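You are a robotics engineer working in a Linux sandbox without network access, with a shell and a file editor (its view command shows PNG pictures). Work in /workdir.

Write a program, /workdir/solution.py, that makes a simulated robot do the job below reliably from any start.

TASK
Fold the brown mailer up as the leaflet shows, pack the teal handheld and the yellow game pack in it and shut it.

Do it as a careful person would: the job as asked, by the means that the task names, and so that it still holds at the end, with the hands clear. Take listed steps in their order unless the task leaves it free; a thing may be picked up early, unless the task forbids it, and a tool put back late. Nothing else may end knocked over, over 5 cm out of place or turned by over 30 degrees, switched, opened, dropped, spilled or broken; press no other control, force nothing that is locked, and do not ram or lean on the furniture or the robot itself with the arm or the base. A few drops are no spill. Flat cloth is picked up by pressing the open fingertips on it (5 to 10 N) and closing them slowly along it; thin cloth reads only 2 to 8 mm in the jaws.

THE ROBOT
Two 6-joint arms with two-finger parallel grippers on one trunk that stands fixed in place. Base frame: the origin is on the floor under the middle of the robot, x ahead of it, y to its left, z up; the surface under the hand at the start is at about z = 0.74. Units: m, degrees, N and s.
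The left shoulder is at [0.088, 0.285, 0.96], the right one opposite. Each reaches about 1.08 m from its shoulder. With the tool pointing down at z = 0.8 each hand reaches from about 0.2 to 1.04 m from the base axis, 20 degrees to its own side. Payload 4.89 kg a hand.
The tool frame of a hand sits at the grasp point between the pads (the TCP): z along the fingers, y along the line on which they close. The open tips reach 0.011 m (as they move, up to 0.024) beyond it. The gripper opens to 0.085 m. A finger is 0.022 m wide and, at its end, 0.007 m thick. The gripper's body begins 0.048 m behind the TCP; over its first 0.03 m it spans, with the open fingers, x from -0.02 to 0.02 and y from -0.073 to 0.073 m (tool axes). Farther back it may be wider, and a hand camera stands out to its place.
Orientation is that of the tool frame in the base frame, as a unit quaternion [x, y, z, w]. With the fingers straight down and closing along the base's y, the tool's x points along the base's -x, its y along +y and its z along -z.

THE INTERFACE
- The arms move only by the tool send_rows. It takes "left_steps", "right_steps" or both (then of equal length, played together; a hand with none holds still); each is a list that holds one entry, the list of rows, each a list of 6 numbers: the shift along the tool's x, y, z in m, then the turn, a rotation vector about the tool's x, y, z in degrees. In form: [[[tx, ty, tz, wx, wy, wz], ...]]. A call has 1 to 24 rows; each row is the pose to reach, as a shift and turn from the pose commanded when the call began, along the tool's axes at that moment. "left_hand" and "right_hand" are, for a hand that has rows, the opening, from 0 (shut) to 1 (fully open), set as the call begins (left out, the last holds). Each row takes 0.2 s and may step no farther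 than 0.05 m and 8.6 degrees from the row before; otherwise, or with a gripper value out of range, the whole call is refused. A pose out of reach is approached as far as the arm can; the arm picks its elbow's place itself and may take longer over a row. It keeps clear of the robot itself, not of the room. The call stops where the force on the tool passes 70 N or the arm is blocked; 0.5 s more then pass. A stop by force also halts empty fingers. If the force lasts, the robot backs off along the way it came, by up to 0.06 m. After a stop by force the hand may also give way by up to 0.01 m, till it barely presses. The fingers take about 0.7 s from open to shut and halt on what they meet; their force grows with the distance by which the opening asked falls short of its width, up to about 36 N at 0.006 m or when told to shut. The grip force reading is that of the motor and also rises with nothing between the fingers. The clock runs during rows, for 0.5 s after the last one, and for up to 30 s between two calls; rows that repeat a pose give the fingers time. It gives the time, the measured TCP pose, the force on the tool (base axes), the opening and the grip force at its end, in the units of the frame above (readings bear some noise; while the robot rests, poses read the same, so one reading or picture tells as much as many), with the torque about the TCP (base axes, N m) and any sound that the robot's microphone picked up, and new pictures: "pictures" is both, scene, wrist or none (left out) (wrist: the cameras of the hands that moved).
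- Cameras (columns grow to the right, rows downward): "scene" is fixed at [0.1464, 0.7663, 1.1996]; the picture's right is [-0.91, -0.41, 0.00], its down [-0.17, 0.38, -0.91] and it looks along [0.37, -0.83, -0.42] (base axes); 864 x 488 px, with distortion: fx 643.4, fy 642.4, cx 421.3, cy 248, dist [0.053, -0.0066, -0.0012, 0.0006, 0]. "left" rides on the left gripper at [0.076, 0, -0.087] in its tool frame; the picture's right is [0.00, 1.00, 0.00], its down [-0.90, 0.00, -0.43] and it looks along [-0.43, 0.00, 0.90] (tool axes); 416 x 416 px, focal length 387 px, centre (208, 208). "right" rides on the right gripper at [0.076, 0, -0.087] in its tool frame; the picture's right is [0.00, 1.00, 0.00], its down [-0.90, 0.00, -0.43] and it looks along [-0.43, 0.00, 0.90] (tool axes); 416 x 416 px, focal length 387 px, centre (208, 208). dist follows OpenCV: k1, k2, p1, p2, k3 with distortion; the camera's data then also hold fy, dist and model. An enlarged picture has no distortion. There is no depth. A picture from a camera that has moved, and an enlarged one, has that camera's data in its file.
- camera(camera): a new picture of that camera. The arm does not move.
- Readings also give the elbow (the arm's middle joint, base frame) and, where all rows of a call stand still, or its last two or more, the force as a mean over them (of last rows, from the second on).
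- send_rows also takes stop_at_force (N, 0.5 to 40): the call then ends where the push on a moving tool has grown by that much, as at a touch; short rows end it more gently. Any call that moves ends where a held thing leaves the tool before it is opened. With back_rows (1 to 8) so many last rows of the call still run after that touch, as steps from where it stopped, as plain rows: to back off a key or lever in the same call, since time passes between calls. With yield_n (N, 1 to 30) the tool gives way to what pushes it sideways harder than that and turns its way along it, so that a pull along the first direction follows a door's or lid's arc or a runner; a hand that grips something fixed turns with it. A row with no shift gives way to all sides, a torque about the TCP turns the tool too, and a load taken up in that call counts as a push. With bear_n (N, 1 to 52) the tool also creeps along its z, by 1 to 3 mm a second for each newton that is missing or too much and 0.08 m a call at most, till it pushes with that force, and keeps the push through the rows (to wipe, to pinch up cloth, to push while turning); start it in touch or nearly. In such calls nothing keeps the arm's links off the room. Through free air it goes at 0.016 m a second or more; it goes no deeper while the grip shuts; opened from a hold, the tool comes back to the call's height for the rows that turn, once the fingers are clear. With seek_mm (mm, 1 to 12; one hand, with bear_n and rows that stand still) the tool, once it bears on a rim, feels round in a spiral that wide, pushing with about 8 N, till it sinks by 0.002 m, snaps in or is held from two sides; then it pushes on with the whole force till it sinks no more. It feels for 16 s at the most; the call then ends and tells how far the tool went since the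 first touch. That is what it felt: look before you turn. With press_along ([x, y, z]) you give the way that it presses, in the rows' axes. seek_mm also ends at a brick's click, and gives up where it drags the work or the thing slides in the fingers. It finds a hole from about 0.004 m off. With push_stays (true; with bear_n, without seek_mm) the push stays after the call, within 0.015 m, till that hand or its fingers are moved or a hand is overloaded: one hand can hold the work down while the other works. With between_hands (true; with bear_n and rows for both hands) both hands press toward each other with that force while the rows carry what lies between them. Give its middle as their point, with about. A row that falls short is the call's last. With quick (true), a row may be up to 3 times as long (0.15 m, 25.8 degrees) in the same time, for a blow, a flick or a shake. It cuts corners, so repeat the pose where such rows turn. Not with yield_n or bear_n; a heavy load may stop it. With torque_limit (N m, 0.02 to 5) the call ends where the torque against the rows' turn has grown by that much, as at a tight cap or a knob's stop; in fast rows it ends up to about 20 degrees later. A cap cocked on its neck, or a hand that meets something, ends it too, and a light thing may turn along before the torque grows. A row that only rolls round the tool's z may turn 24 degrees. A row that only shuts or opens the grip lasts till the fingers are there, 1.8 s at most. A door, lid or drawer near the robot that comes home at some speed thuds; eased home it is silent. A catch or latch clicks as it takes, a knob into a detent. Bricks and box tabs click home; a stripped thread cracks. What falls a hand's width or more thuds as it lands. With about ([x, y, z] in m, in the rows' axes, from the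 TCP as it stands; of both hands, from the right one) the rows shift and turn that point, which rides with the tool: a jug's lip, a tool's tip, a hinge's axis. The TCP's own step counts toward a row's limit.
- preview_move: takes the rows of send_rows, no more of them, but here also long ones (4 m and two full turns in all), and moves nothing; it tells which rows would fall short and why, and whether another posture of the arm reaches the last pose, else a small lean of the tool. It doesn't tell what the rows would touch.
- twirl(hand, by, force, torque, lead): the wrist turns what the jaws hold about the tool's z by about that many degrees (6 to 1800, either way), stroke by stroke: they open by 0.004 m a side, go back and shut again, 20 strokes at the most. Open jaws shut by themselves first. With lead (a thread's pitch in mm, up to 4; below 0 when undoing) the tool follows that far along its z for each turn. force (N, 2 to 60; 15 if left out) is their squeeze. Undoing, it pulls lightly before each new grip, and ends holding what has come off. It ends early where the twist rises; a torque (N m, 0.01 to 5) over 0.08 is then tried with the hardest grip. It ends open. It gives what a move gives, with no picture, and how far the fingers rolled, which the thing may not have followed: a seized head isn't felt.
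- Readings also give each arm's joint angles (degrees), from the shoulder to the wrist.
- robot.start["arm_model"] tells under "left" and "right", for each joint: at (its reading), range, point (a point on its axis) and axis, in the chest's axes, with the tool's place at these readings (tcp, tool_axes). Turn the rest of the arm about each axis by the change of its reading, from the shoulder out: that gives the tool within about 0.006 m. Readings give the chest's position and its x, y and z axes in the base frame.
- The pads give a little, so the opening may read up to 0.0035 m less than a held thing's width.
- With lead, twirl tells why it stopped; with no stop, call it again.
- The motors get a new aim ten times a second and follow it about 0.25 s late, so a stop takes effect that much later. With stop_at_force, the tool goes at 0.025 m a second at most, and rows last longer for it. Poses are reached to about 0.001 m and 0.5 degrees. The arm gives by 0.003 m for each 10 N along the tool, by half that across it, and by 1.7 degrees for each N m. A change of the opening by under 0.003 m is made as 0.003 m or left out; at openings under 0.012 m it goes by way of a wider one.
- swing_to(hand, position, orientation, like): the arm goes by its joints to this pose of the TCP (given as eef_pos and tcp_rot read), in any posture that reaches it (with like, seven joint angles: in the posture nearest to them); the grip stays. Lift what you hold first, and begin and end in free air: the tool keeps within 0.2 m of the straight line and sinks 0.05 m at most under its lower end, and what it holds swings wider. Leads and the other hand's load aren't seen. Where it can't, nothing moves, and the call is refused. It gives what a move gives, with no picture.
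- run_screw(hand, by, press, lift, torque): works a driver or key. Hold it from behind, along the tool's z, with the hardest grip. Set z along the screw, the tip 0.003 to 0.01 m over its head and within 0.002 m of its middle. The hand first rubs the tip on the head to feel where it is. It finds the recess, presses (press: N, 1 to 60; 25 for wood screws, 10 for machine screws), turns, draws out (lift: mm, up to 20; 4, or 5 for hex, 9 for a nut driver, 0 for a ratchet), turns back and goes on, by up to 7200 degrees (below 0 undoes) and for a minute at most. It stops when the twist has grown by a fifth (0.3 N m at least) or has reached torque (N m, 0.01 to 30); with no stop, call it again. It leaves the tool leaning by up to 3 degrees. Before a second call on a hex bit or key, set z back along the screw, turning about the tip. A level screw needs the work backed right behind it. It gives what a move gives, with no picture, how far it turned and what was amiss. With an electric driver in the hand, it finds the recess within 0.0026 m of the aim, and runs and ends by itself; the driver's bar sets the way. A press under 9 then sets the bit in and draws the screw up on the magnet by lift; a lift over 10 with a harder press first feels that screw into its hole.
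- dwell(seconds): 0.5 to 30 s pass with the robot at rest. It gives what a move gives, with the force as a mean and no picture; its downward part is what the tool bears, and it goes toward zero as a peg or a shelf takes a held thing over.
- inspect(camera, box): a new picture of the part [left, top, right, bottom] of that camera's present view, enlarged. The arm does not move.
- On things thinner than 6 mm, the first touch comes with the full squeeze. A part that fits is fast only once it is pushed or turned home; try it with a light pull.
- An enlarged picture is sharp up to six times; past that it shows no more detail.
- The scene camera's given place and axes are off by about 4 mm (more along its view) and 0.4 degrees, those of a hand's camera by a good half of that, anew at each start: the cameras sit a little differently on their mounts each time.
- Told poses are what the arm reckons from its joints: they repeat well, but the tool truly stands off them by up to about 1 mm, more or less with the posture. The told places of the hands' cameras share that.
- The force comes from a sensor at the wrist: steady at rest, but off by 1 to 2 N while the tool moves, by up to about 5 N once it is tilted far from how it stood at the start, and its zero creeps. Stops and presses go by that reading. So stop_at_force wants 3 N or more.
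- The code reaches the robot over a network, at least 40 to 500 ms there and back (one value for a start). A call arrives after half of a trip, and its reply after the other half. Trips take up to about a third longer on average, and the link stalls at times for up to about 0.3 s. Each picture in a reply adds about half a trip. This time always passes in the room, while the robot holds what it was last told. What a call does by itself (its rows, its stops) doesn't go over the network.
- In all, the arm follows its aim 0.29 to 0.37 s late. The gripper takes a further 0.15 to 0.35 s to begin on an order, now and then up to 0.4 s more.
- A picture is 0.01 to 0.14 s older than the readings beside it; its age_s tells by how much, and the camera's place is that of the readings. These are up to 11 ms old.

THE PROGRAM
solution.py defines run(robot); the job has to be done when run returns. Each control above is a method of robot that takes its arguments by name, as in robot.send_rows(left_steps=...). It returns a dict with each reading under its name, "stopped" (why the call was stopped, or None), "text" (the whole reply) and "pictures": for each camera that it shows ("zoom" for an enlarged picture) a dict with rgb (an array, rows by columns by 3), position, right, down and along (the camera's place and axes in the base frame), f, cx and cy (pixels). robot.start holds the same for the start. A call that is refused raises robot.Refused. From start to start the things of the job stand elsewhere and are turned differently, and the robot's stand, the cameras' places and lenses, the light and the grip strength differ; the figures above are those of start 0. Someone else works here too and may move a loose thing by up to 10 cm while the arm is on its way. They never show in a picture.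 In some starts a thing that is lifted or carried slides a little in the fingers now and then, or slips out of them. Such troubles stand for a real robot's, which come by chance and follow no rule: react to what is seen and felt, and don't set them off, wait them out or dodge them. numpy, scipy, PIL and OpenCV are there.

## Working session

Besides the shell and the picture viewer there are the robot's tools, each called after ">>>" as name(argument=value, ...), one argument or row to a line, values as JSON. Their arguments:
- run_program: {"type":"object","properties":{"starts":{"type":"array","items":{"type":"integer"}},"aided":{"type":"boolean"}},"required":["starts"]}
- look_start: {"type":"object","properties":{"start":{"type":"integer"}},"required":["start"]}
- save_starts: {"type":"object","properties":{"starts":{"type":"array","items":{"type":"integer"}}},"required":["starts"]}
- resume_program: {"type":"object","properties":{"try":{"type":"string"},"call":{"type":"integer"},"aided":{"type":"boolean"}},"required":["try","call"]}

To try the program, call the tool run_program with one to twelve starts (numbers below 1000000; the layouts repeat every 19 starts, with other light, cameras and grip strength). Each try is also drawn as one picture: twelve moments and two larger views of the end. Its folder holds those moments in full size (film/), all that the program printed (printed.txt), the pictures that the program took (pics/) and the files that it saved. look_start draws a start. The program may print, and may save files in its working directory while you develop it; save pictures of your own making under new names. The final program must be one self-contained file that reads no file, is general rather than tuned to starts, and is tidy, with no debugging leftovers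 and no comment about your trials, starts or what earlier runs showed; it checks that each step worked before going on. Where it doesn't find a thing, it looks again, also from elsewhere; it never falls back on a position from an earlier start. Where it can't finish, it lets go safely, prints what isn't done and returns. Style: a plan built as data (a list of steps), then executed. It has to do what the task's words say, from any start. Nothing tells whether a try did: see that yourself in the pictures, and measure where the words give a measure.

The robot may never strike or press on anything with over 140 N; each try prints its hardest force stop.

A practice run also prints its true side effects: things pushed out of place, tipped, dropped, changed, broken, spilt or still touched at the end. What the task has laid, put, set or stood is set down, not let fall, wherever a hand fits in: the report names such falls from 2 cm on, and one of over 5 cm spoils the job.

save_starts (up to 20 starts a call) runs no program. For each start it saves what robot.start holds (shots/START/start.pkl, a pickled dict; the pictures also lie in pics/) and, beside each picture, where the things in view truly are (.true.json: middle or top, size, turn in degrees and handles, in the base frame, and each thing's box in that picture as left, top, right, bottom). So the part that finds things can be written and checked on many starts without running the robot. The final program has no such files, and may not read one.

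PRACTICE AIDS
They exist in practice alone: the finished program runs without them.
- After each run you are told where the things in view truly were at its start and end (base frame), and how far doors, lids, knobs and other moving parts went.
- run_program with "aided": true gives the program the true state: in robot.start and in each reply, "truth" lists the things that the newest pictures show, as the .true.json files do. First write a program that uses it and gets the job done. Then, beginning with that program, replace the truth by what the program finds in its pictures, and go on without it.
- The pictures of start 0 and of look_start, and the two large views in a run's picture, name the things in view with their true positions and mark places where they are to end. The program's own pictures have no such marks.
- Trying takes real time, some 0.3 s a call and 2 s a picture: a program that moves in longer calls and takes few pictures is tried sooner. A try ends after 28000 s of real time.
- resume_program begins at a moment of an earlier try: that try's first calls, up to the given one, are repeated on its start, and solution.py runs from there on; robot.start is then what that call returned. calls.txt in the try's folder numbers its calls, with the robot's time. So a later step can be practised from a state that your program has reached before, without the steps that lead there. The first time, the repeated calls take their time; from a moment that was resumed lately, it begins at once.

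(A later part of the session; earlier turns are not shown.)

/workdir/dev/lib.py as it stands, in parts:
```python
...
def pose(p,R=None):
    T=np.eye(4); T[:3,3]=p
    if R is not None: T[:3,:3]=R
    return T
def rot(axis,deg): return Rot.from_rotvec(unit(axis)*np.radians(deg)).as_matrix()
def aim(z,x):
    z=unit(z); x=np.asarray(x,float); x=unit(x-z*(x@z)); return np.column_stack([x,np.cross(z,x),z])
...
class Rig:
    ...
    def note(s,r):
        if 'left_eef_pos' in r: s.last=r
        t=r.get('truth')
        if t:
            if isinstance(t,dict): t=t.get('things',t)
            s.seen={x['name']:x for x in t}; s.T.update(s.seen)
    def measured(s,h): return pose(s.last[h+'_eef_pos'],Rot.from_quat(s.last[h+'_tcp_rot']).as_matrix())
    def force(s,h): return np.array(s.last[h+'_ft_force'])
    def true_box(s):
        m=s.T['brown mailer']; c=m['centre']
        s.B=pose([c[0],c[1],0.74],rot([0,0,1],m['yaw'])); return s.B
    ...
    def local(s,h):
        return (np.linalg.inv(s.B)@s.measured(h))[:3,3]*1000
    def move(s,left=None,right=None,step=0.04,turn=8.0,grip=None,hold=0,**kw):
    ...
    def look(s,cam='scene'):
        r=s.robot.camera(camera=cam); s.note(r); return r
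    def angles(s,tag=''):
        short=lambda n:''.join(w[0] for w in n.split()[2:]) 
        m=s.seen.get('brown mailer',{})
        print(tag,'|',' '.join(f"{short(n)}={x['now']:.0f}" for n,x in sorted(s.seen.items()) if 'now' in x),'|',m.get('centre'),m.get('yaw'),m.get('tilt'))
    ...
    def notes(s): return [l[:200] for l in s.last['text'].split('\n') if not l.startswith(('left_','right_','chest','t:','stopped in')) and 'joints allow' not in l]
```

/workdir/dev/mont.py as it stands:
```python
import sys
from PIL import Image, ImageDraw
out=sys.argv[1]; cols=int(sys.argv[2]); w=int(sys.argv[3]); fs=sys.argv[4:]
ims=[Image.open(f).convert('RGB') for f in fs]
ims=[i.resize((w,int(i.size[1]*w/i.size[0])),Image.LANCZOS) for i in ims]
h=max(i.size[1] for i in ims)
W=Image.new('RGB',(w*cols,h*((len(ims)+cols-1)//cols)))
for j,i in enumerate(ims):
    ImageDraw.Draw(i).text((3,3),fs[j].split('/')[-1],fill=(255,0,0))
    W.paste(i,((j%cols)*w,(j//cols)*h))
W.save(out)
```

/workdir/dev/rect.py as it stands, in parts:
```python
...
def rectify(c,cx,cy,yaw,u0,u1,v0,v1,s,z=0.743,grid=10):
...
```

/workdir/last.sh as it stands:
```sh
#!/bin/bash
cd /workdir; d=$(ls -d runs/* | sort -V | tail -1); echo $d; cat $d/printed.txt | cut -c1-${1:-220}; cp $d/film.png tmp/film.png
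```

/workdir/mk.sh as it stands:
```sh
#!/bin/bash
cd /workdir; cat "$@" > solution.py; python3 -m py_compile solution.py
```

```bash
cd /workdir; cat > dev/e4.py <<'E'
def run(robot):
    g=Rig(robot); g.true_box()
    D=aim([0,0,-1],[0,-1,0]); E=aim([0,0,-1],[1,0,0])
    def tip(p,R,l=24): return g.P(np.array(p,float)-R[:,2]*l,R)
    L=rot([0,1,0],-35)@D
    U=92.5; H=51.5
    g.move(left=tip([-20,-30,60],L),right=tip([165,-80,60],E),grip={'left':0,'right':0},hold=2)
    g.move(left=tip([-20,-30,9],L),right=tip([165,-80,6],E))
    down=list(map(float,g.cmd['left'][:3,:3].T@[0,0,-1]))
    g.move(left=g.cmd['left'],hold=4,bear_n=40,push_stays=True,press_along=down)
    def st(tag):
        g.look('right'); a=g.seen.get('brown mailer right front ear',{}).get('now')
        print(tag,'t',g.last['t'],g.local('right'),g.B[:3,:3].T@g.force('right'),'ear',a,g.seen.get('brown mailer front wall',{}).get('now'),g.notes() or '')
    def F(u,z): return tip([u+11,-80,z],E)
    c=lambda a:np.cos(np.radians(a)); s=lambda a:np.sin(np.radians(a))
    g.move(right=F(148,-1),step=0.003)
    g.move(right=F(U+H-3,-1),step=0.002); st('touch')
    g.move(right=[F(U+(H-3)*c(a),(H-3)*s(a)-0.5) for a in range(5,51,5)]); st(50)
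    g.move(right=F(150,45)); st('free')
    def P(a):
        if a<=90: return F(U+H*c(a)+1.5,15)
        r=38; return F(U+r*c(a)+1.5*s(a),1.5+r*s(a)-1.5*c(a))
    g.move(right=F(150,2))
    for a in (70,90,110,130,150,170):
        g.move(right=[F(U+45,2)]+[P(b) for b in range(50,a+1,10)],hold=2); st(f'at {a}')
        g.move(right=[P(b) for b in range(a,44,-10)]+[F(150,15)]); st('free')
        g.note(robot.dwell(seconds=6)); st('later')
        g.move(right=F(150,2))
    g.note(robot.dwell(seconds=30)); st('later')
E
./mk.sh dev/lib.py dev/e4.py
```

```text
(no output)
```

>>> run_program(
  starts=[4],
  aided=true,
)

```text
start 4: the program ran to its end; ended at 125 s after 55 calls; force stops 0; side effects: return box is still touched; picture: runs/012_start4/film.png
truly, at the start (base frame, m): brown mailer middle [0.49, 0.09, 0.741], turned -96.0 degrees; teal handheld middle [0.609, -0.185, 0.749], turned 32.0 degrees; brown mailer inside top [0.494, 0.09, 0.743], turned -96.0 degrees; yellow game pack middle [0.657, 0.272, 0.748], turned -140.0 degrees; yellow cloth middle [0.69, -0.363, 0.756], its own corners [[0.665, -0.295, 0.741], [0.614, -0.378, 0.741], [0.744, -0.483, 0.741], [0.784, -0.305, 0.741]], 34% lying open; brown mailer right lid wing middle [0.649, -0.034, 0.741], turned to 0.0 degrees (shut 90.0, open 0.0); brown mailer right back ear middle [0.561, -0.036, 0.741], turned to 0.0 degrees (shut 90.0, open 0.0); brown mailer right inner wall middle [0.469, -0.1, 0.741], turned to 0.0 degrees (shut 90.0, open 0.0); mailer leaflet middle [0.927, -0.043, 0.873], turned -97.0 degrees; brown mailer right wall top middle [0.473, -0.068, 0.741], turned to 0.0 degrees (shut 90.0, open 0.0); brown mailer left inner wall middle [0.51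, 0.279, 0.741], turned to 0.0 degrees (shut 90.0, open 0.0); brown mailer right outer wall middle [0.476, -0.035, 0.741], turned to -0.0 degrees (shut 90.0, open 0.0); brown mailer left wall top middle [0.507, 0.247, 0.741], turned to 0.0 degrees (shut 90.0, open 0.0); brown mailer left back ear middle [0.586, 0.198, 0.741], turned to 0.0 degrees (shut 90.0, open 0.0); brown mailer left lid wing middle [0.671, 0.177, 0.741], turned to 0.0 degrees (shut 90.0, open 0.0); brown mailer left outer wall middle [0.503, 0.215, 0.741], turned to -0.0 degrees (shut 90.0, open 0.0)
truly, at the end (base frame, m): brown mailer middle [0.491, 0.09, 0.741], turned -96.0 degrees; teal handheld middle [0.609, -0.185, 0.749], turned 32.0 degrees; yellow game pack middle [0.657, 0.272, 0.748], turned -140.0 degrees; brown mailer front wall middle [0.405, 0.099, 0.742], turned to 0.2 degrees (shut 90.0, open 0.0); brown mailer right front ear middle [0.397, 0.007, 0.766], turned to 89.4 degrees (shut 90.0, open 0.0); brown mailer right wall top middle [0.474, -0.067, 0.742], turned to -0.0 degrees (shut 90.0, open 0.0); brown mailer right inner wall middle [0.47, -0.1, 0.742], turned to -0.0 degrees (shut 90.0, open 0.0); brown mailer right outer wall middle [0.477, -0.035, 0.742], turned to 0.0 degrees (shut 90.0, open 0.0); brown mailer left outer wall middle [0.504, 0.215, 0.742], turned to 0.1 degrees (shut 90.0, open 0.0); brown mailer left front ear middle [0.419, 0.216, 0.742], turned to 0.0 degrees (shut 90.0, open 0.0); brown mailer back wall middle [0.576, 0.081, 0.742], turned to -0.0 degrees (shut 90.0, open 0.0); brown mailer left back ear middle [0.587, 0.197, 0.742], turned to 0.0 degrees (shut 90.0, open 0.0); brown mailer left inner wall middle [0.511, 0.28, 0.742], turned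 to -0.0 degrees (shut 90.0, open 0.0); brown mailer right back ear middle [0.562, -0.036, 0.742], turned to -0.0 degrees (shut 90.0, open 0.0); brown mailer lid middle [0.66, 0.072, 0.742], turned to -0.0 degrees (shut 90.0, open 0.0); brown mailer left lid wing middle [0.672, 0.177, 0.741], turned to 0.0 degrees (shut 90.0, open 0.0)
truly, parts that move: brown mailer right lid wing turns from 90 (shut) to 0 (open) degrees: 0 at the start, 0 to 0 on the way, 0 at the end; brown mailer right back ear turns from 90 (shut) to 0 (open) degrees: 0 at the start, 0 to 0 on the way, -0 at the end; brown mailer right inner wall turns from 90 (shut) to 0 (open) degrees: 0 at the start, 0 to 0 on the way, -0 at the end; brown mailer right wall top turns from 90 (shut) to 0 (open) degrees: 0 at the start, 0 to 0 on the way, -0 at the end; brown mailer left inner wall turns from 90 (shut) to 0 (open) degrees: 0 at the start, 0 to 0 on the way, -0 at the end; brown mailer right outer wall turns from 90 (shut) to 0 (open) degrees: -0 at the start, -0 to -0 on the way, 0 at the end; brown mailer left wall top turns from 90 (shut) to 0 (open) degrees: 0 at the start, 0 to 0 on the way, -0 at the end; brown mailer left back ear turns from 90 (shut) to 0 (open) degrees: 0 at the start, 0 to 0 on the way, 0 at the end
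touch t 9.3 [155.5 -80.9  23.8] [10.2 -0.   4.1] ear 0.0 0.0 
50 t 12.1 [135.1 -81.   60.9] [ 1.2 -0.3 -0.7] ear 54.1 0.0 
free t 14.0 [161.3 -80.1  69.7] [ 0.  -0.2  0.3] ear 23.3 0.1 
at 70 t 17.0 [123.2 -80.2  39.2] [ 1.6 -0.9  0.2] ear 69.2 0.0 
free t 18.6 [161.7 -80.1  39.3] [ 0.3 -0.3 -0.4] ear 33.6 0.0 
later t 25.3 [161.6 -80.1  39.3] [ 0.1  0.  -0.2] ear 33.6 0.1 
at 90 t 28.5 [106.  -79.9  39.3] [ 0.9 -0.  -0.3] ear 88.6 0.0 
free t 30.5 [161.3 -80.2  39.1] [ 0.1 -0.3  0. ] ear 44.6 0.0 
later t 37.2 [161.6 -80.2  39.4] [-0.6 -0.1  0.6] ear 44.6 0.1 
at 110 t 40.8 [ 92.4 -79.5  62. ] [ 2.2  0.2 -0.3] ear 108.9 0.2 
free t 43.2 [161.6 -79.6  39.1] [ 0.1 -0.9 -0.5] ear 55.7 0.2 
later t 49.8 [161.5 -79.7  39. ] [-0.4 -0.8 -0.4] ear 55.7 0.2 
at 130 t 54.0 [ 80.8 -80.2  56.2] [ 1.  -0.8  0.8] ear 128.5 0.1 
free t 56.8 [160.9 -79.5  38.7] [ 0.6 -1.5  0.3] ear 66.6 0.1 
later t 63.4 [161.  -80.   38.9] [ 0.5 -1.2  0.7] ear 66.6 0.2 
at 150 t 67.9 [ 71.8 -79.6  45.8] [ 0.4 -0.3  0.6] ear 148.7 0.2 
free t 71.1 [160.9 -79.7  39.3] [ 0.4 -0.9  0.4] ear 78.1 0.2 
later t 77.9 [160.8 -79.7  39.2] [ 0.  -1.   0.8] ear 78.1 0.2 
at 170 t 82.9 [ 66.9 -79.1  34.3] [-0.5 -0.9  0.7] ear 168.6 0.1 
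free t 86.5 [161.3 -79.9  38.9] [ 0.2  0.3 -0.5] ear 89.4 0.1 
later t 93.1 [161.3 -79.7  39.3] [ 0.3  0.4 -0.6] ear 89.4 0.1 
later t 124.6 [162.1 -79.3  26.1] [ 0.2 -0.6  0.4] ear 89.4 0.2
```

```bash
cd /workdir
cat >> dev/lib.py <<'E'
cos=lambda a:np.cos(np.radians(a)); sin=lambda a:np.sin(np.radians(a))
UP=np.array([0,0,1.]); TIP=23.7; HT=1.35
D=aim([0,0,-1],[0,-1,0])
def tip(g,p,R,q=(0,0,TIP)): return g.P(np.array(p,float)-R@np.array(q,float),R)
def press(g,h,p,R,n=40,q=(0,0,TIP)):
    g.move(**{h:tip(g,[p[0],p[1],9],R,q)})
    g.move(**{h:g.cmd[h]},hold=4,bear_n=n,push_stays=True,press_along=list(map(float,g.cmd[h][:3,:3].T@[0,0,-1])))
def unpress(g,h):
    g.move(**{h:pose([0,0,0.03])@g.cmd[h]}); g.cmd[h]=g.measured(h)
class Fold:
    def __init__(s,g,at,out,L,cam=1):
        s.g=g; s.h=np.array([at[0],at[1],HT]); s.o=np.array([out[0],out[1],0.]); s.L=L; s.cam=cam
    def corner(s,c,lean=0):
        t=s.o*sin(lean)+UP*cos(lean)
        return tip(s.g,c,aim(-t,s.o*s.cam),(-11*s.cam,0,TIP))
    def xy(s,x,z,lean=0): return s.corner(s.h+s.o*x+UP*(z-HT),lean)
    def face(s,a,r): return s.h+(s.o*cos(a)+UP*sin(a))*r+(s.o*sin(a)-UP*cos(a))*HT
    def edge(s,a,d,lean=0,bite=0): return s.corner(s.face(a,s.L-bite)-d*(s.o*sin(lean)+UP*cos(lean)),lean)
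    def on(s,a,r,lean=0): return s.corner(s.face(a,r),lean)
def show(g,tag,cam='scene'):
    g.look(cam); g.angles(f"{tag} t={g.last['t']} Lf{g.B[:3,:3].T@g.force('left')} Rf{g.B[:3,:3].T@g.force('right')}")
E
cat > dev/e6.py <<'E'
def run(robot):
    g=Rig(robot); g.true_box()
    L=rot([0,1,0],-35)@D
    bk=Fold(g,(0,56.4),(0,1),221.1,cam=-1)
    fr=Fold(g,(30,-56.4),(0,-1),58.8)
    g.move(left=tip(g,[0,0,60],L),right=bk.xy(228,80),grip={'left':0,'right':0},hold=2)
    press(g,'left',(0,0),L)
    g.move(right=bk.xy(228,6)); g.move(right=bk.xy(226,-1),step=0.003)
    g.move(right=bk.xy(218.6,-1),step=0.002); show(g,'touch')
    g.move(right=[bk.edge(a,0,0,2.5+a/10) for a in range(2,21,2)]); show(g,20)
    g.move(right=[bk.edge(a,0,0,2.5+a/10) for a in range(22,41,2)]); show(g,40)
    g.move(right=bk.xy(200,145)); show(g,'free')
    g.move(right=fr.xy(70,200)); g.move(right=fr.xy(66,6)); g.move(right=fr.xy(63,-1),step=0.003)
    g.move(right=[fr.xy(58.8-6*k/4,-1) for k in range(5)]+[fr.edge(a,0.5,0,6) for a in range(5,51,5)]); show(g,'front')
    g.move(right=fr.xy(70,45)); show(g,'free')
E
./mk.sh dev/lib.py dev/e6.py
```

```text
(no output)
```

>>> run_program(
  starts=[4],
  aided=true,
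)

```text
start 4: the program ran to its end; ended at 27 s after 20 calls; force stops 1, the hardest at 70 N; side effects: return box is still touched; picture: runs/013_start4/film.png
truly, at the start (base frame, m): brown mailer middle [0.49, 0.09, 0.741], turned -96.0 degrees; teal handheld middle [0.609, -0.185, 0.749], turned 32.0 degrees; brown mailer inside top [0.494, 0.09, 0.743], turned -96.0 degrees; yellow game pack middle [0.657, 0.272, 0.748], turned -140.0 degrees; yellow cloth middle [0.69, -0.363, 0.756], its own corners [[0.665, -0.295, 0.741], [0.614, -0.378, 0.741], [0.744, -0.483, 0.741], [0.784, -0.305, 0.741]], 34% lying open; brown mailer right lid wing middle [0.649, -0.034, 0.741], turned to 0.0 degrees (shut 90.0, open 0.0); brown mailer right back ear middle [0.561, -0.036, 0.741], turned to 0.0 degrees (shut 90.0, open 0.0); brown mailer right inner wall middle [0.469, -0.1, 0.741], turned to 0.0 degrees (shut 90.0, open 0.0); mailer leaflet middle [0.927, -0.043, 0.873], turned -97.0 degrees; brown mailer right wall top middle [0.473, -0.068, 0.741], turned to 0.0 degrees (shut 90.0, open 0.0); brown mailer left inner wall middle [0.51, 0.279, 0.741], turned to 0.0 degrees (shut 90.0, open 0.0); brown mailer right outer wall middle [0.476, -0.035, 0.741], turned to -0.0 degrees (shut 90.0, open 0.0); brown mailer left wall top middle [0.507, 0.247, 0.741], turned to 0.0 degrees (shut 90.0, open 0.0); brown mailer left back ear middle [0.586, 0.198, 0.741], turned to 0.0 degrees (shut 90.0, open 0.0); brown mailer left lid wing middle [0.671, 0.177, 0.741], turned to 0.0 degrees (shut 90.0, open 0.0); brown mailer left outer wall middle [0.503, 0.215, 0.741], turned to -0.0 degrees (shut 90.0, open 0.0)
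truly, at the end (base frame, m): brown mailer middle [0.492, 0.09, 0.741], turned -96.0 degrees; teal handheld middle [0.609, -0.185, 0.749], turned 32.0 degrees; brown mailer inside top [0.496, 0.09, 0.743], turned -96.0 degrees; yellow game pack middle [0.657, 0.272, 0.748], turned -140.0 degrees; brown mailer front wall middle [0.406, 0.098, 0.742], turned to 0.4 degrees (shut 90.0, open 0.0); brown mailer back wall middle [0.578, 0.081, 0.742], turned to 0.0 degrees (shut 90.0, open 0.0); brown mailer left outer wall middle [0.504, 0.215, 0.742], turned to 0.7 degrees (shut 90.0, open 0.0); brown mailer right front ear middle [0.396, -0.018, 0.742], turned to 0.0 degrees (shut 90.0, open 0.0); brown mailer left front ear middle [0.419, 0.215, 0.742], turned to 0.0 degrees (shut 90.0, open 0.0); brown mailer left back ear middle [0.588, 0.198, 0.742], turned to 0.4 degrees (shut 90.0, open 0.0); brown mailer right outer wall middle [0.479, -0.035, 0.742], turned to 0.5 degrees (shut 90.0, open 0.0); brown mailer left wall top middle [0.507, 0.248, 0.742], turned to -0.1 degrees (shut 90.0, open 0.0); brown mailer right back ear middle [0.565, -0.035, 0.742], turned to 0.4 degrees (shut 90.0, open 0.0); brown mailer lid middle [0.661, 0.073, 0.746], turned to 5.0 degrees (shut 90.0, open 0.0); brown mailer right wall top middle [0.476, -0.068, 0.742], turned to -0.0 degrees (shut 90.0, open 0.0); brown mailer left inner wall middle [0.511, 0.28, 0.743], turned to -0.0 degrees (shut 90.0, open 0.0)
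truly, parts that move: brown mailer right lid wing turns from 90 (shut) to 0 (open) degrees: 0 at the start, 0 to 0 on the way, 0 at the end; brown mailer right back ear turns from 90 (shut) to 0 (open) degrees: 0 at the start, 0 to 0.4 on the way, 0.4 at the end; brown mailer right inner wall turns from 90 (shut) to 0 (open) degrees: 0 at the start, 0 to 0 on the way, 0 at the end; brown mailer right wall top turns from 90 (shut) to 0 (open) degrees: 0 at the start, 0 to 0 on the way, -0 at the end; brown mailer left inner wall turns from 90 (shut) to 0 (open) degrees: 0 at the start, 0 to 0 on the way, -0 at the end; brown mailer right outer wall turns from 90 (shut) to 0 (open) degrees: -0 at the start, -0 to 0.5 on the way, 0.5 at the end; brown mailer left wall top turns from 90 (shut) to 0 (open) degrees: 0 at the start, -0.1 to 0 on the way, -0.1 at the end; brown mailer left back ear turns from 90 (shut) to 0 (open) degrees: 0 at the start, 0 to 0.4 on the way, 0.4 at the end
touch t=11.0 Lf[ 1.2 -9.7 41.5] Rf[-1.2  8.2  2.5] | bw=0 fw=0 lbe=0 lfe=0 llw=0 low=0 lwt=-0 l=-0 rbe=0 rfe=0 row=0 tf=-0 | [0.49, 0.09, 0.741] -96.0 0
20 t=13.8 Lf[ 1.4 -9.4 41.3] Rf[1.6 8.4 1.5] | bw=9 fw=0 lbe=0 lfe=0 llw=0 low=0 lwt=-0 l=13 rbe=0 rfe=0 row=0 tf=5 | [0.49, 0.09, 0.741] -96.0 0
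40 t=16.6 Lf[ 1.3 -8.7 40.8] Rf[ 0.5  0.2 -0.1] | bw=0 fw=0 lbe=0 lfe=0 low=0 lwt=-0 l=5 rbe=0 rfe=0 row=0 rwt=-0 tf=0 | [0.49, 0.09, 0.741] -96.0 0
free t=17.7 Lf[ 1.5 -9.3 40.9] Rf[ 0.3 -1.  -0.2] | bw=0 fw=0 lbe=0 lfe=0 low=0 lwt=-0 l=5 rbe=0 rfe=0 row=0 rwt=-0 tf=0 | [0.49, 0.09, 0.741] -96.0 0
STOPPED: stopped in row 9 (left hand): the force on the tool passed its limit a
front t=26.0 Lf[-2.  -2.8  8.2] Rf[ 0.2  0.2 -0.3] | bw=0 fw=0 lbe=0 lfe=0 liw=-0 low=1 lwt=-0 l=5 rbe=0 rfe=0 row=0 rwt=-0 | [0.492, 0.09, 0.741] -96.0 0
free t=27.1 Lf[-0.7 -1.3  4.3] Rf[ 0.3 -0.3 -0.7] | bw=0 fw=0 lbe=0 lfe=0 liw=-0 low=1 lwt=-0 l=5 rbe=0 rfe=0 row=0 rwt=-0 | [0.492, 0.09, 0.741] -96.0 0
```

```bash
cd /workdir && ls && cat dev/lib.py && cat dev/e6.py && cat mk.sh last.sh
```

```text
__pycache__
dev
last.sh
mk.sh
pics
runs
shots
solution.py
start0
tmp
import numpy as np, pickle
from scipy.spatial.transform import Rotation as Rot
np.set_printoptions(precision=1,suppress=True,linewidth=200)
SIDES=('left','right')
def unit(v):
    v=np.asarray(v,float); return v/np.linalg.norm(v)
def pose(p,R=None):
    T=np.eye(4); T[:3,3]=p
    if R is not None: T[:3,:3]=R
    return T
def rot(axis,deg): return Rot.from_rotvec(unit(axis)*np.radians(deg)).as_matrix()
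def aim(z,x):
    z=unit(z); x=np.asarray(x,float); x=unit(x-z*(x@z)); return np.column_stack([x,np.cross(z,x),z])
def between(A,B,s):
    w=Rot.from_matrix(A[:3,:3].T@B[:3,:3]).as_rotvec()
    return pose(A[:3,3]+(B[:3,3]-A[:3,3])*s,A[:3,:3]@Rot.from_rotvec(w*s).as_matrix())
def gap(A,B):
    return np.linalg.norm(A[:3,3]-B[:3,3]),np.degrees(Rot.from_matrix(A[:3,:3].T@B[:3,:3]).magnitude())
class Rig:
    def __init__(s,robot):
        s.robot=robot; s.last=robot.start; s.cmd={h:s.measured(h) for h in SIDES}; s.T={}; s.note(robot.start); s.B=np.eye(4)
    def note(s,r):
        if 'left_eef_pos' in r: s.last=r
        t=r.get('truth')
        if t:
            if isinstance(t,dict): t=t.get('things',t)
            s.seen={x['name']:x for x in t}; s.T.update(s.seen)
    def measured(s,h): return pose(s.last[h+'_eef_pos'],Rot.from_quat(s.last[h+'_tcp_rot']).as_matrix())
    def force(s,h): return np.array(s.last[h+'_ft_force'])
    def true_box(s):
        m=s.T['brown mailer']; c=m['centre']
        s.B=pose([c[0],c[1],0.74],rot([0,0,1],m['yaw'])); return s.B
    def P(s,p,R):
        return s.B@pose(np.array(p,float)/1000,R)
    def local(s,h):
        return (np.linalg.inv(s.B)@s.measured(h))[:3,3]*1000
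    def move(s,left=None,right=None,step=0.04,turn=8.0,grip=None,hold=0,**kw):
        ways={h:(w if isinstance(w,list) else [w]) for h,w in (('left',left),('right',right)) if w is not None}
        for h in (grip or {}): ways.setdefault(h,[s.cmd[h]])
        n=max(len(w) for w in ways.values())
        rows={h:[] for h in ways}; at={h:s.cmd[h] for h in ways}
        for i in range(n):
            to={h:w[min(i,len(w)-1)] for h,w in ways.items()}
            k=max(1,*[int(np.ceil(max(gap(at[h],to[h])[0]/step,gap(at[h],to[h])[1]/turn)-1e-6)) for h in ways])
            for h in ways: rows[h]+=[between(at[h],to[h],(j+1)/k) for j in range(k)]
            at=to
        for h in ways: rows[h]+=[at[h]]*hold
        N=len(next(iter(rows.values())))
        pics=kw.pop('pictures',None)
        for a in range(0,N,24):
            args=dict(kw)
            for h in ways:
                inv=np.linalg.inv(s.cmd[h]); rel=[inv@T for T in rows[h][a:a+24]]
                args[h+'_steps']=[[[*map(float,T[:3,3]),*map(float,np.degrees(Rot.from_matrix(T[:3,:3]).as_rotvec()))] for T in rel]]
                if grip and h in grip and a==0: args[h+'_hand']=float(np.clip(grip[h]/85,0,1))
            if pics and a+24>=N: args['pictures']=pics
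            r=s.robot.send_rows(**args); s.note(r)
            if r['stopped']:
                print('STOPPED:',r['stopped'][:70])
                for h in ways: s.cmd[h]=s.measured(h)
                return r
            for h in ways:
                s.cmd[h]=rows[h][a:a+24][-1]
                d=gap(s.cmd[h],s.measured(h))
                if h+' hand out of reach' in r['text']: print('SHORT',h,d,s.notes()); s.cmd[h]=s.measured(h)
        return r
    def look(s,cam='scene'):
        r=s.robot.camera(camera=cam); s.note(r); return r
    def angles(s,tag=''):
        short=lambda n:''.join(w[0] for w in n.split()[2:]) 
        m=s.seen.get('brown mailer',{})
        print(tag,'|',' '.join(f"{short(n)}={x['now']:.0f}" for n,x in sorted(s.seen.items()) if 'now' in x),'|',m.get('centre'),m.get('yaw'),m.get('tilt'))
    def state(s,tag=''):
        print(tag,'t=%.1f'%s.last['t'],*[f"{h[0].upper()} p{s.local(h)} f{s.B[:3,:3].T@s.force(h)} g{s.last[h+'_finger_gap']*1000:.1f}" for h in SIDES], s.notes() or '')
    def notes(s): return [l[:200] for l in s.last['text'].split('\n') if not l.startswith(('left_','right_','chest','t:','stopped in')) and 'joints allow' not in l]
cos=lambda a:np.cos(np.radians(a)); sin=lambda a:np.sin(np.radians(a))
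UP=np.array([0,0,1.]); TIP=23.7; HT=1.35
D=aim([0,0,-1],[0,-1,0])
def tip(g,p,R,q=(0,0,TIP)): return g.P(np.array(p,float)-R@np.array(q,float),R)
def press(g,h,p,R,n=40,q=(0,0,TIP)):
    g.move(**{h:tip(g,[p[0],p[1],9],R,q)})
    g.move(**{h:g.cmd[h]},hold=4,bear_n=n,push_stays=True,press_along=list(map(float,g.cmd[h][:3,:3].T@[0,0,-1])))
def unpress(g,h):
    g.move(**{h:pose([0,0,0.03])@g.cmd[h]}); g.cmd[h]=g.measured(h)
class Fold:
    def __init__(s,g,at,out,L,cam=1):
        s.g=g; s.h=np.array([at[0],at[1],HT]); s.o=np.array([out[0],out[1],0.]); s.L=L; s.cam=cam
    def corner(s,c,lean=0):
        t=s.o*sin(lean)+UP*cos(lean)
        return tip(s.g,c,aim(-t,s.o*s.cam),(-11*s.cam,0,TIP))
    def xy(s,x,z,lean=0): return s.corner(s.h+s.o*x+UP*(z-HT),lean)
    def face(s,a,r): return s.h+(s.o*cos(a)+UP*sin(a))*r+(s.o*sin(a)-UP*cos(a))*HT
    def edge(s,a,d,lean=0,bite=0): return s.corner(s.face(a,s.L-bite)-d*(s.o*sin(lean)+UP*cos(lean)),lean)
    def on(s,a,r,lean=0): return s.corner(s.face(a,r),lean)
def show(g,tag,cam='scene'):
    g.look(cam); g.angles(f"{tag} t={g.last['t']} Lf{g.B[:3,:3].T@g.force('left')} Rf{g.B[:3,:3].T@g.force('right')}")
def run(robot):
    g=Rig(robot); g.true_box()
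    L=rot([0,1,0],-35)@D
    bk=Fold(g,(0,56.4),(0,1),221.1,cam=-1)
    fr=Fold(g,(30,-56.4),(0,-1),58.8)
    g.move(left=tip(g,[0,0,60],L),right=bk.xy(228,80),grip={'left':0,'right':0},hold=2)
    press(g,'left',(0,0),L)
    g.move(right=bk.xy(228,6)); g.move(right=bk.xy(226,-1),step=0.003)
    g.move(right=bk.xy(218.6,-1),step=0.002); show(g,'touch')
    g.move(right=[bk.edge(a,0,0,2.5+a/10) for a in range(2,21,2)]); show(g,20)
    g.move(right=[bk.edge(a,0,0,2.5+a/10) for a in range(22,41,2)]); show(g,40)
    g.move(right=bk.xy(200,145)); show(g,'free')
    g.move(right=fr.xy(70,200)); g.move(right=fr.xy(66,6)); g.move(right=fr.xy(63,-1),step=0.003)
    g.move(right=[fr.xy(58.8-6*k/4,-1) for k in range(5)]+[fr.edge(a,0.5,0,6) for a in range(5,51,5)]); show(g,'front')
    g.move(right=fr.xy(70,45)); show(g,'free')
#!/bin/bash
cd /workdir; cat "$@" > solution.py; python3 -m py_compile solution.py
#!/bin/bash
cd /workdir; d=$(ls -d runs/* | sort -V | tail -1); echo $d; cat $d/printed.txt | cut -c1-${1:-220}; cp $d/film.png tmp/film.png
```

View /workdir/start0/pics/000_scene.png

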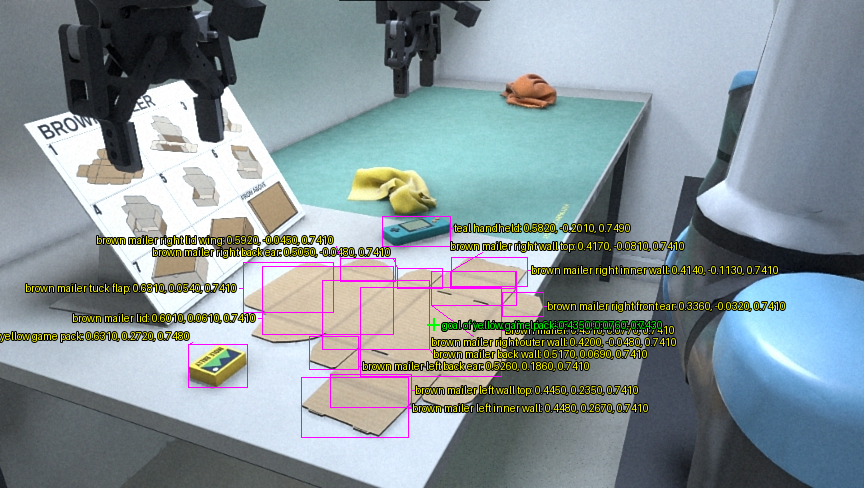

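```bash
cd /workdir && ./last.sh 260; ls runs/013*/ runs/013*/film runs/013*/pics; tail -12 runs/013*/calls.txt | cut -c1-250
```

```text
runs/013_start4
touch t=11.0 Lf[ 1.2 -9.7 41.5] Rf[-1.2  8.2  2.5] | bw=0 fw=0 lbe=0 lfe=0 llw=0 low=0 lwt=-0 l=-0 rbe=0 rfe=0 row=0 tf=-0 | [0.49, 0.09, 0.741] -96.0 0
20 t=13.8 Lf[ 1.4 -9.4 41.3] Rf[1.6 8.4 1.5] | bw=9 fw=0 lbe=0 lfe=0 llw=0 low=0 lwt=-0 l=13 rbe=0 rfe=0 row=0 tf=5 | [0.49, 0.09, 0.741] -96.0 0
40 t=16.6 Lf[ 1.3 -8.7 40.8] Rf[ 0.5  0.2 -0.1] | bw=0 fw=0 lbe=0 lfe=0 low=0 lwt=-0 l=5 rbe=0 rfe=0 row=0 rwt=-0 tf=0 | [0.49, 0.09, 0.741] -96.0 0
free t=17.7 Lf[ 1.5 -9.3 40.9] Rf[ 0.3 -1.  -0.2] | bw=0 fw=0 lbe=0 lfe=0 low=0 lwt=-0 l=5 rbe=0 rfe=0 row=0 rwt=-0 tf=0 | [0.49, 0.09, 0.741] -96.0 0
STOPPED: stopped in row 9 (left hand): the force on the tool passed its limit a
front t=26.0 Lf[-2.  -2.8  8.2] Rf[ 0.2  0.2 -0.3] | bw=0 fw=0 lbe=0 lfe=0 liw=-0 low=1 lwt=-0 l=5 rbe=0 rfe=0 row=0 rwt=-0 | [0.492, 0.09, 0.741] -96.0 0
free t=27.1 Lf[-0.7 -1.3  4.3] Rf[ 0.3 -0.3 -0.7] | bw=0 fw=0 lbe=0 lfe=0 liw=-0 low=1 lwt=-0 l=5 rbe=0 rfe=0 row=0 rwt=-0 | [0.492, 0.09, 0.741] -96.0 0
runs/013_start4/:
calls.txt
film
film.png
pics
printed.txt
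solution.py

runs/013_start4/film:
00_0s.png
01_6s.png
02_11s.png
03_11s.png
04_14s.png
05_17s.png
06_18s.png
07_24s.png
08_26s.png
09_26s.png
10_27s.png
11_27s.png

runs/013_start4/pics:
000_left.json
000_left.png
000_right.json
000_right.png
000_scene.json
000_scene.png
008_scene.json
008_scene.png
010_scene.json
010_scene.png
012_scene.json
012_scene.png
014_scene.json
014_scene.png
020_scene.json
020_scene.png
022_scene.json
022_scene.png
9 13.9 s camera
10 16.6 s send_rows
11 16.6 s camera
12 17.7 s send_rows
13 17.8 s camera
14 20.7 s send_rows
15 22.4 s send_rows
16 23.7 s send_rows
17 26.0 s send_rows
18 26.0 s camera
19 27.1 s send_rows
20 27.2 s camera
```

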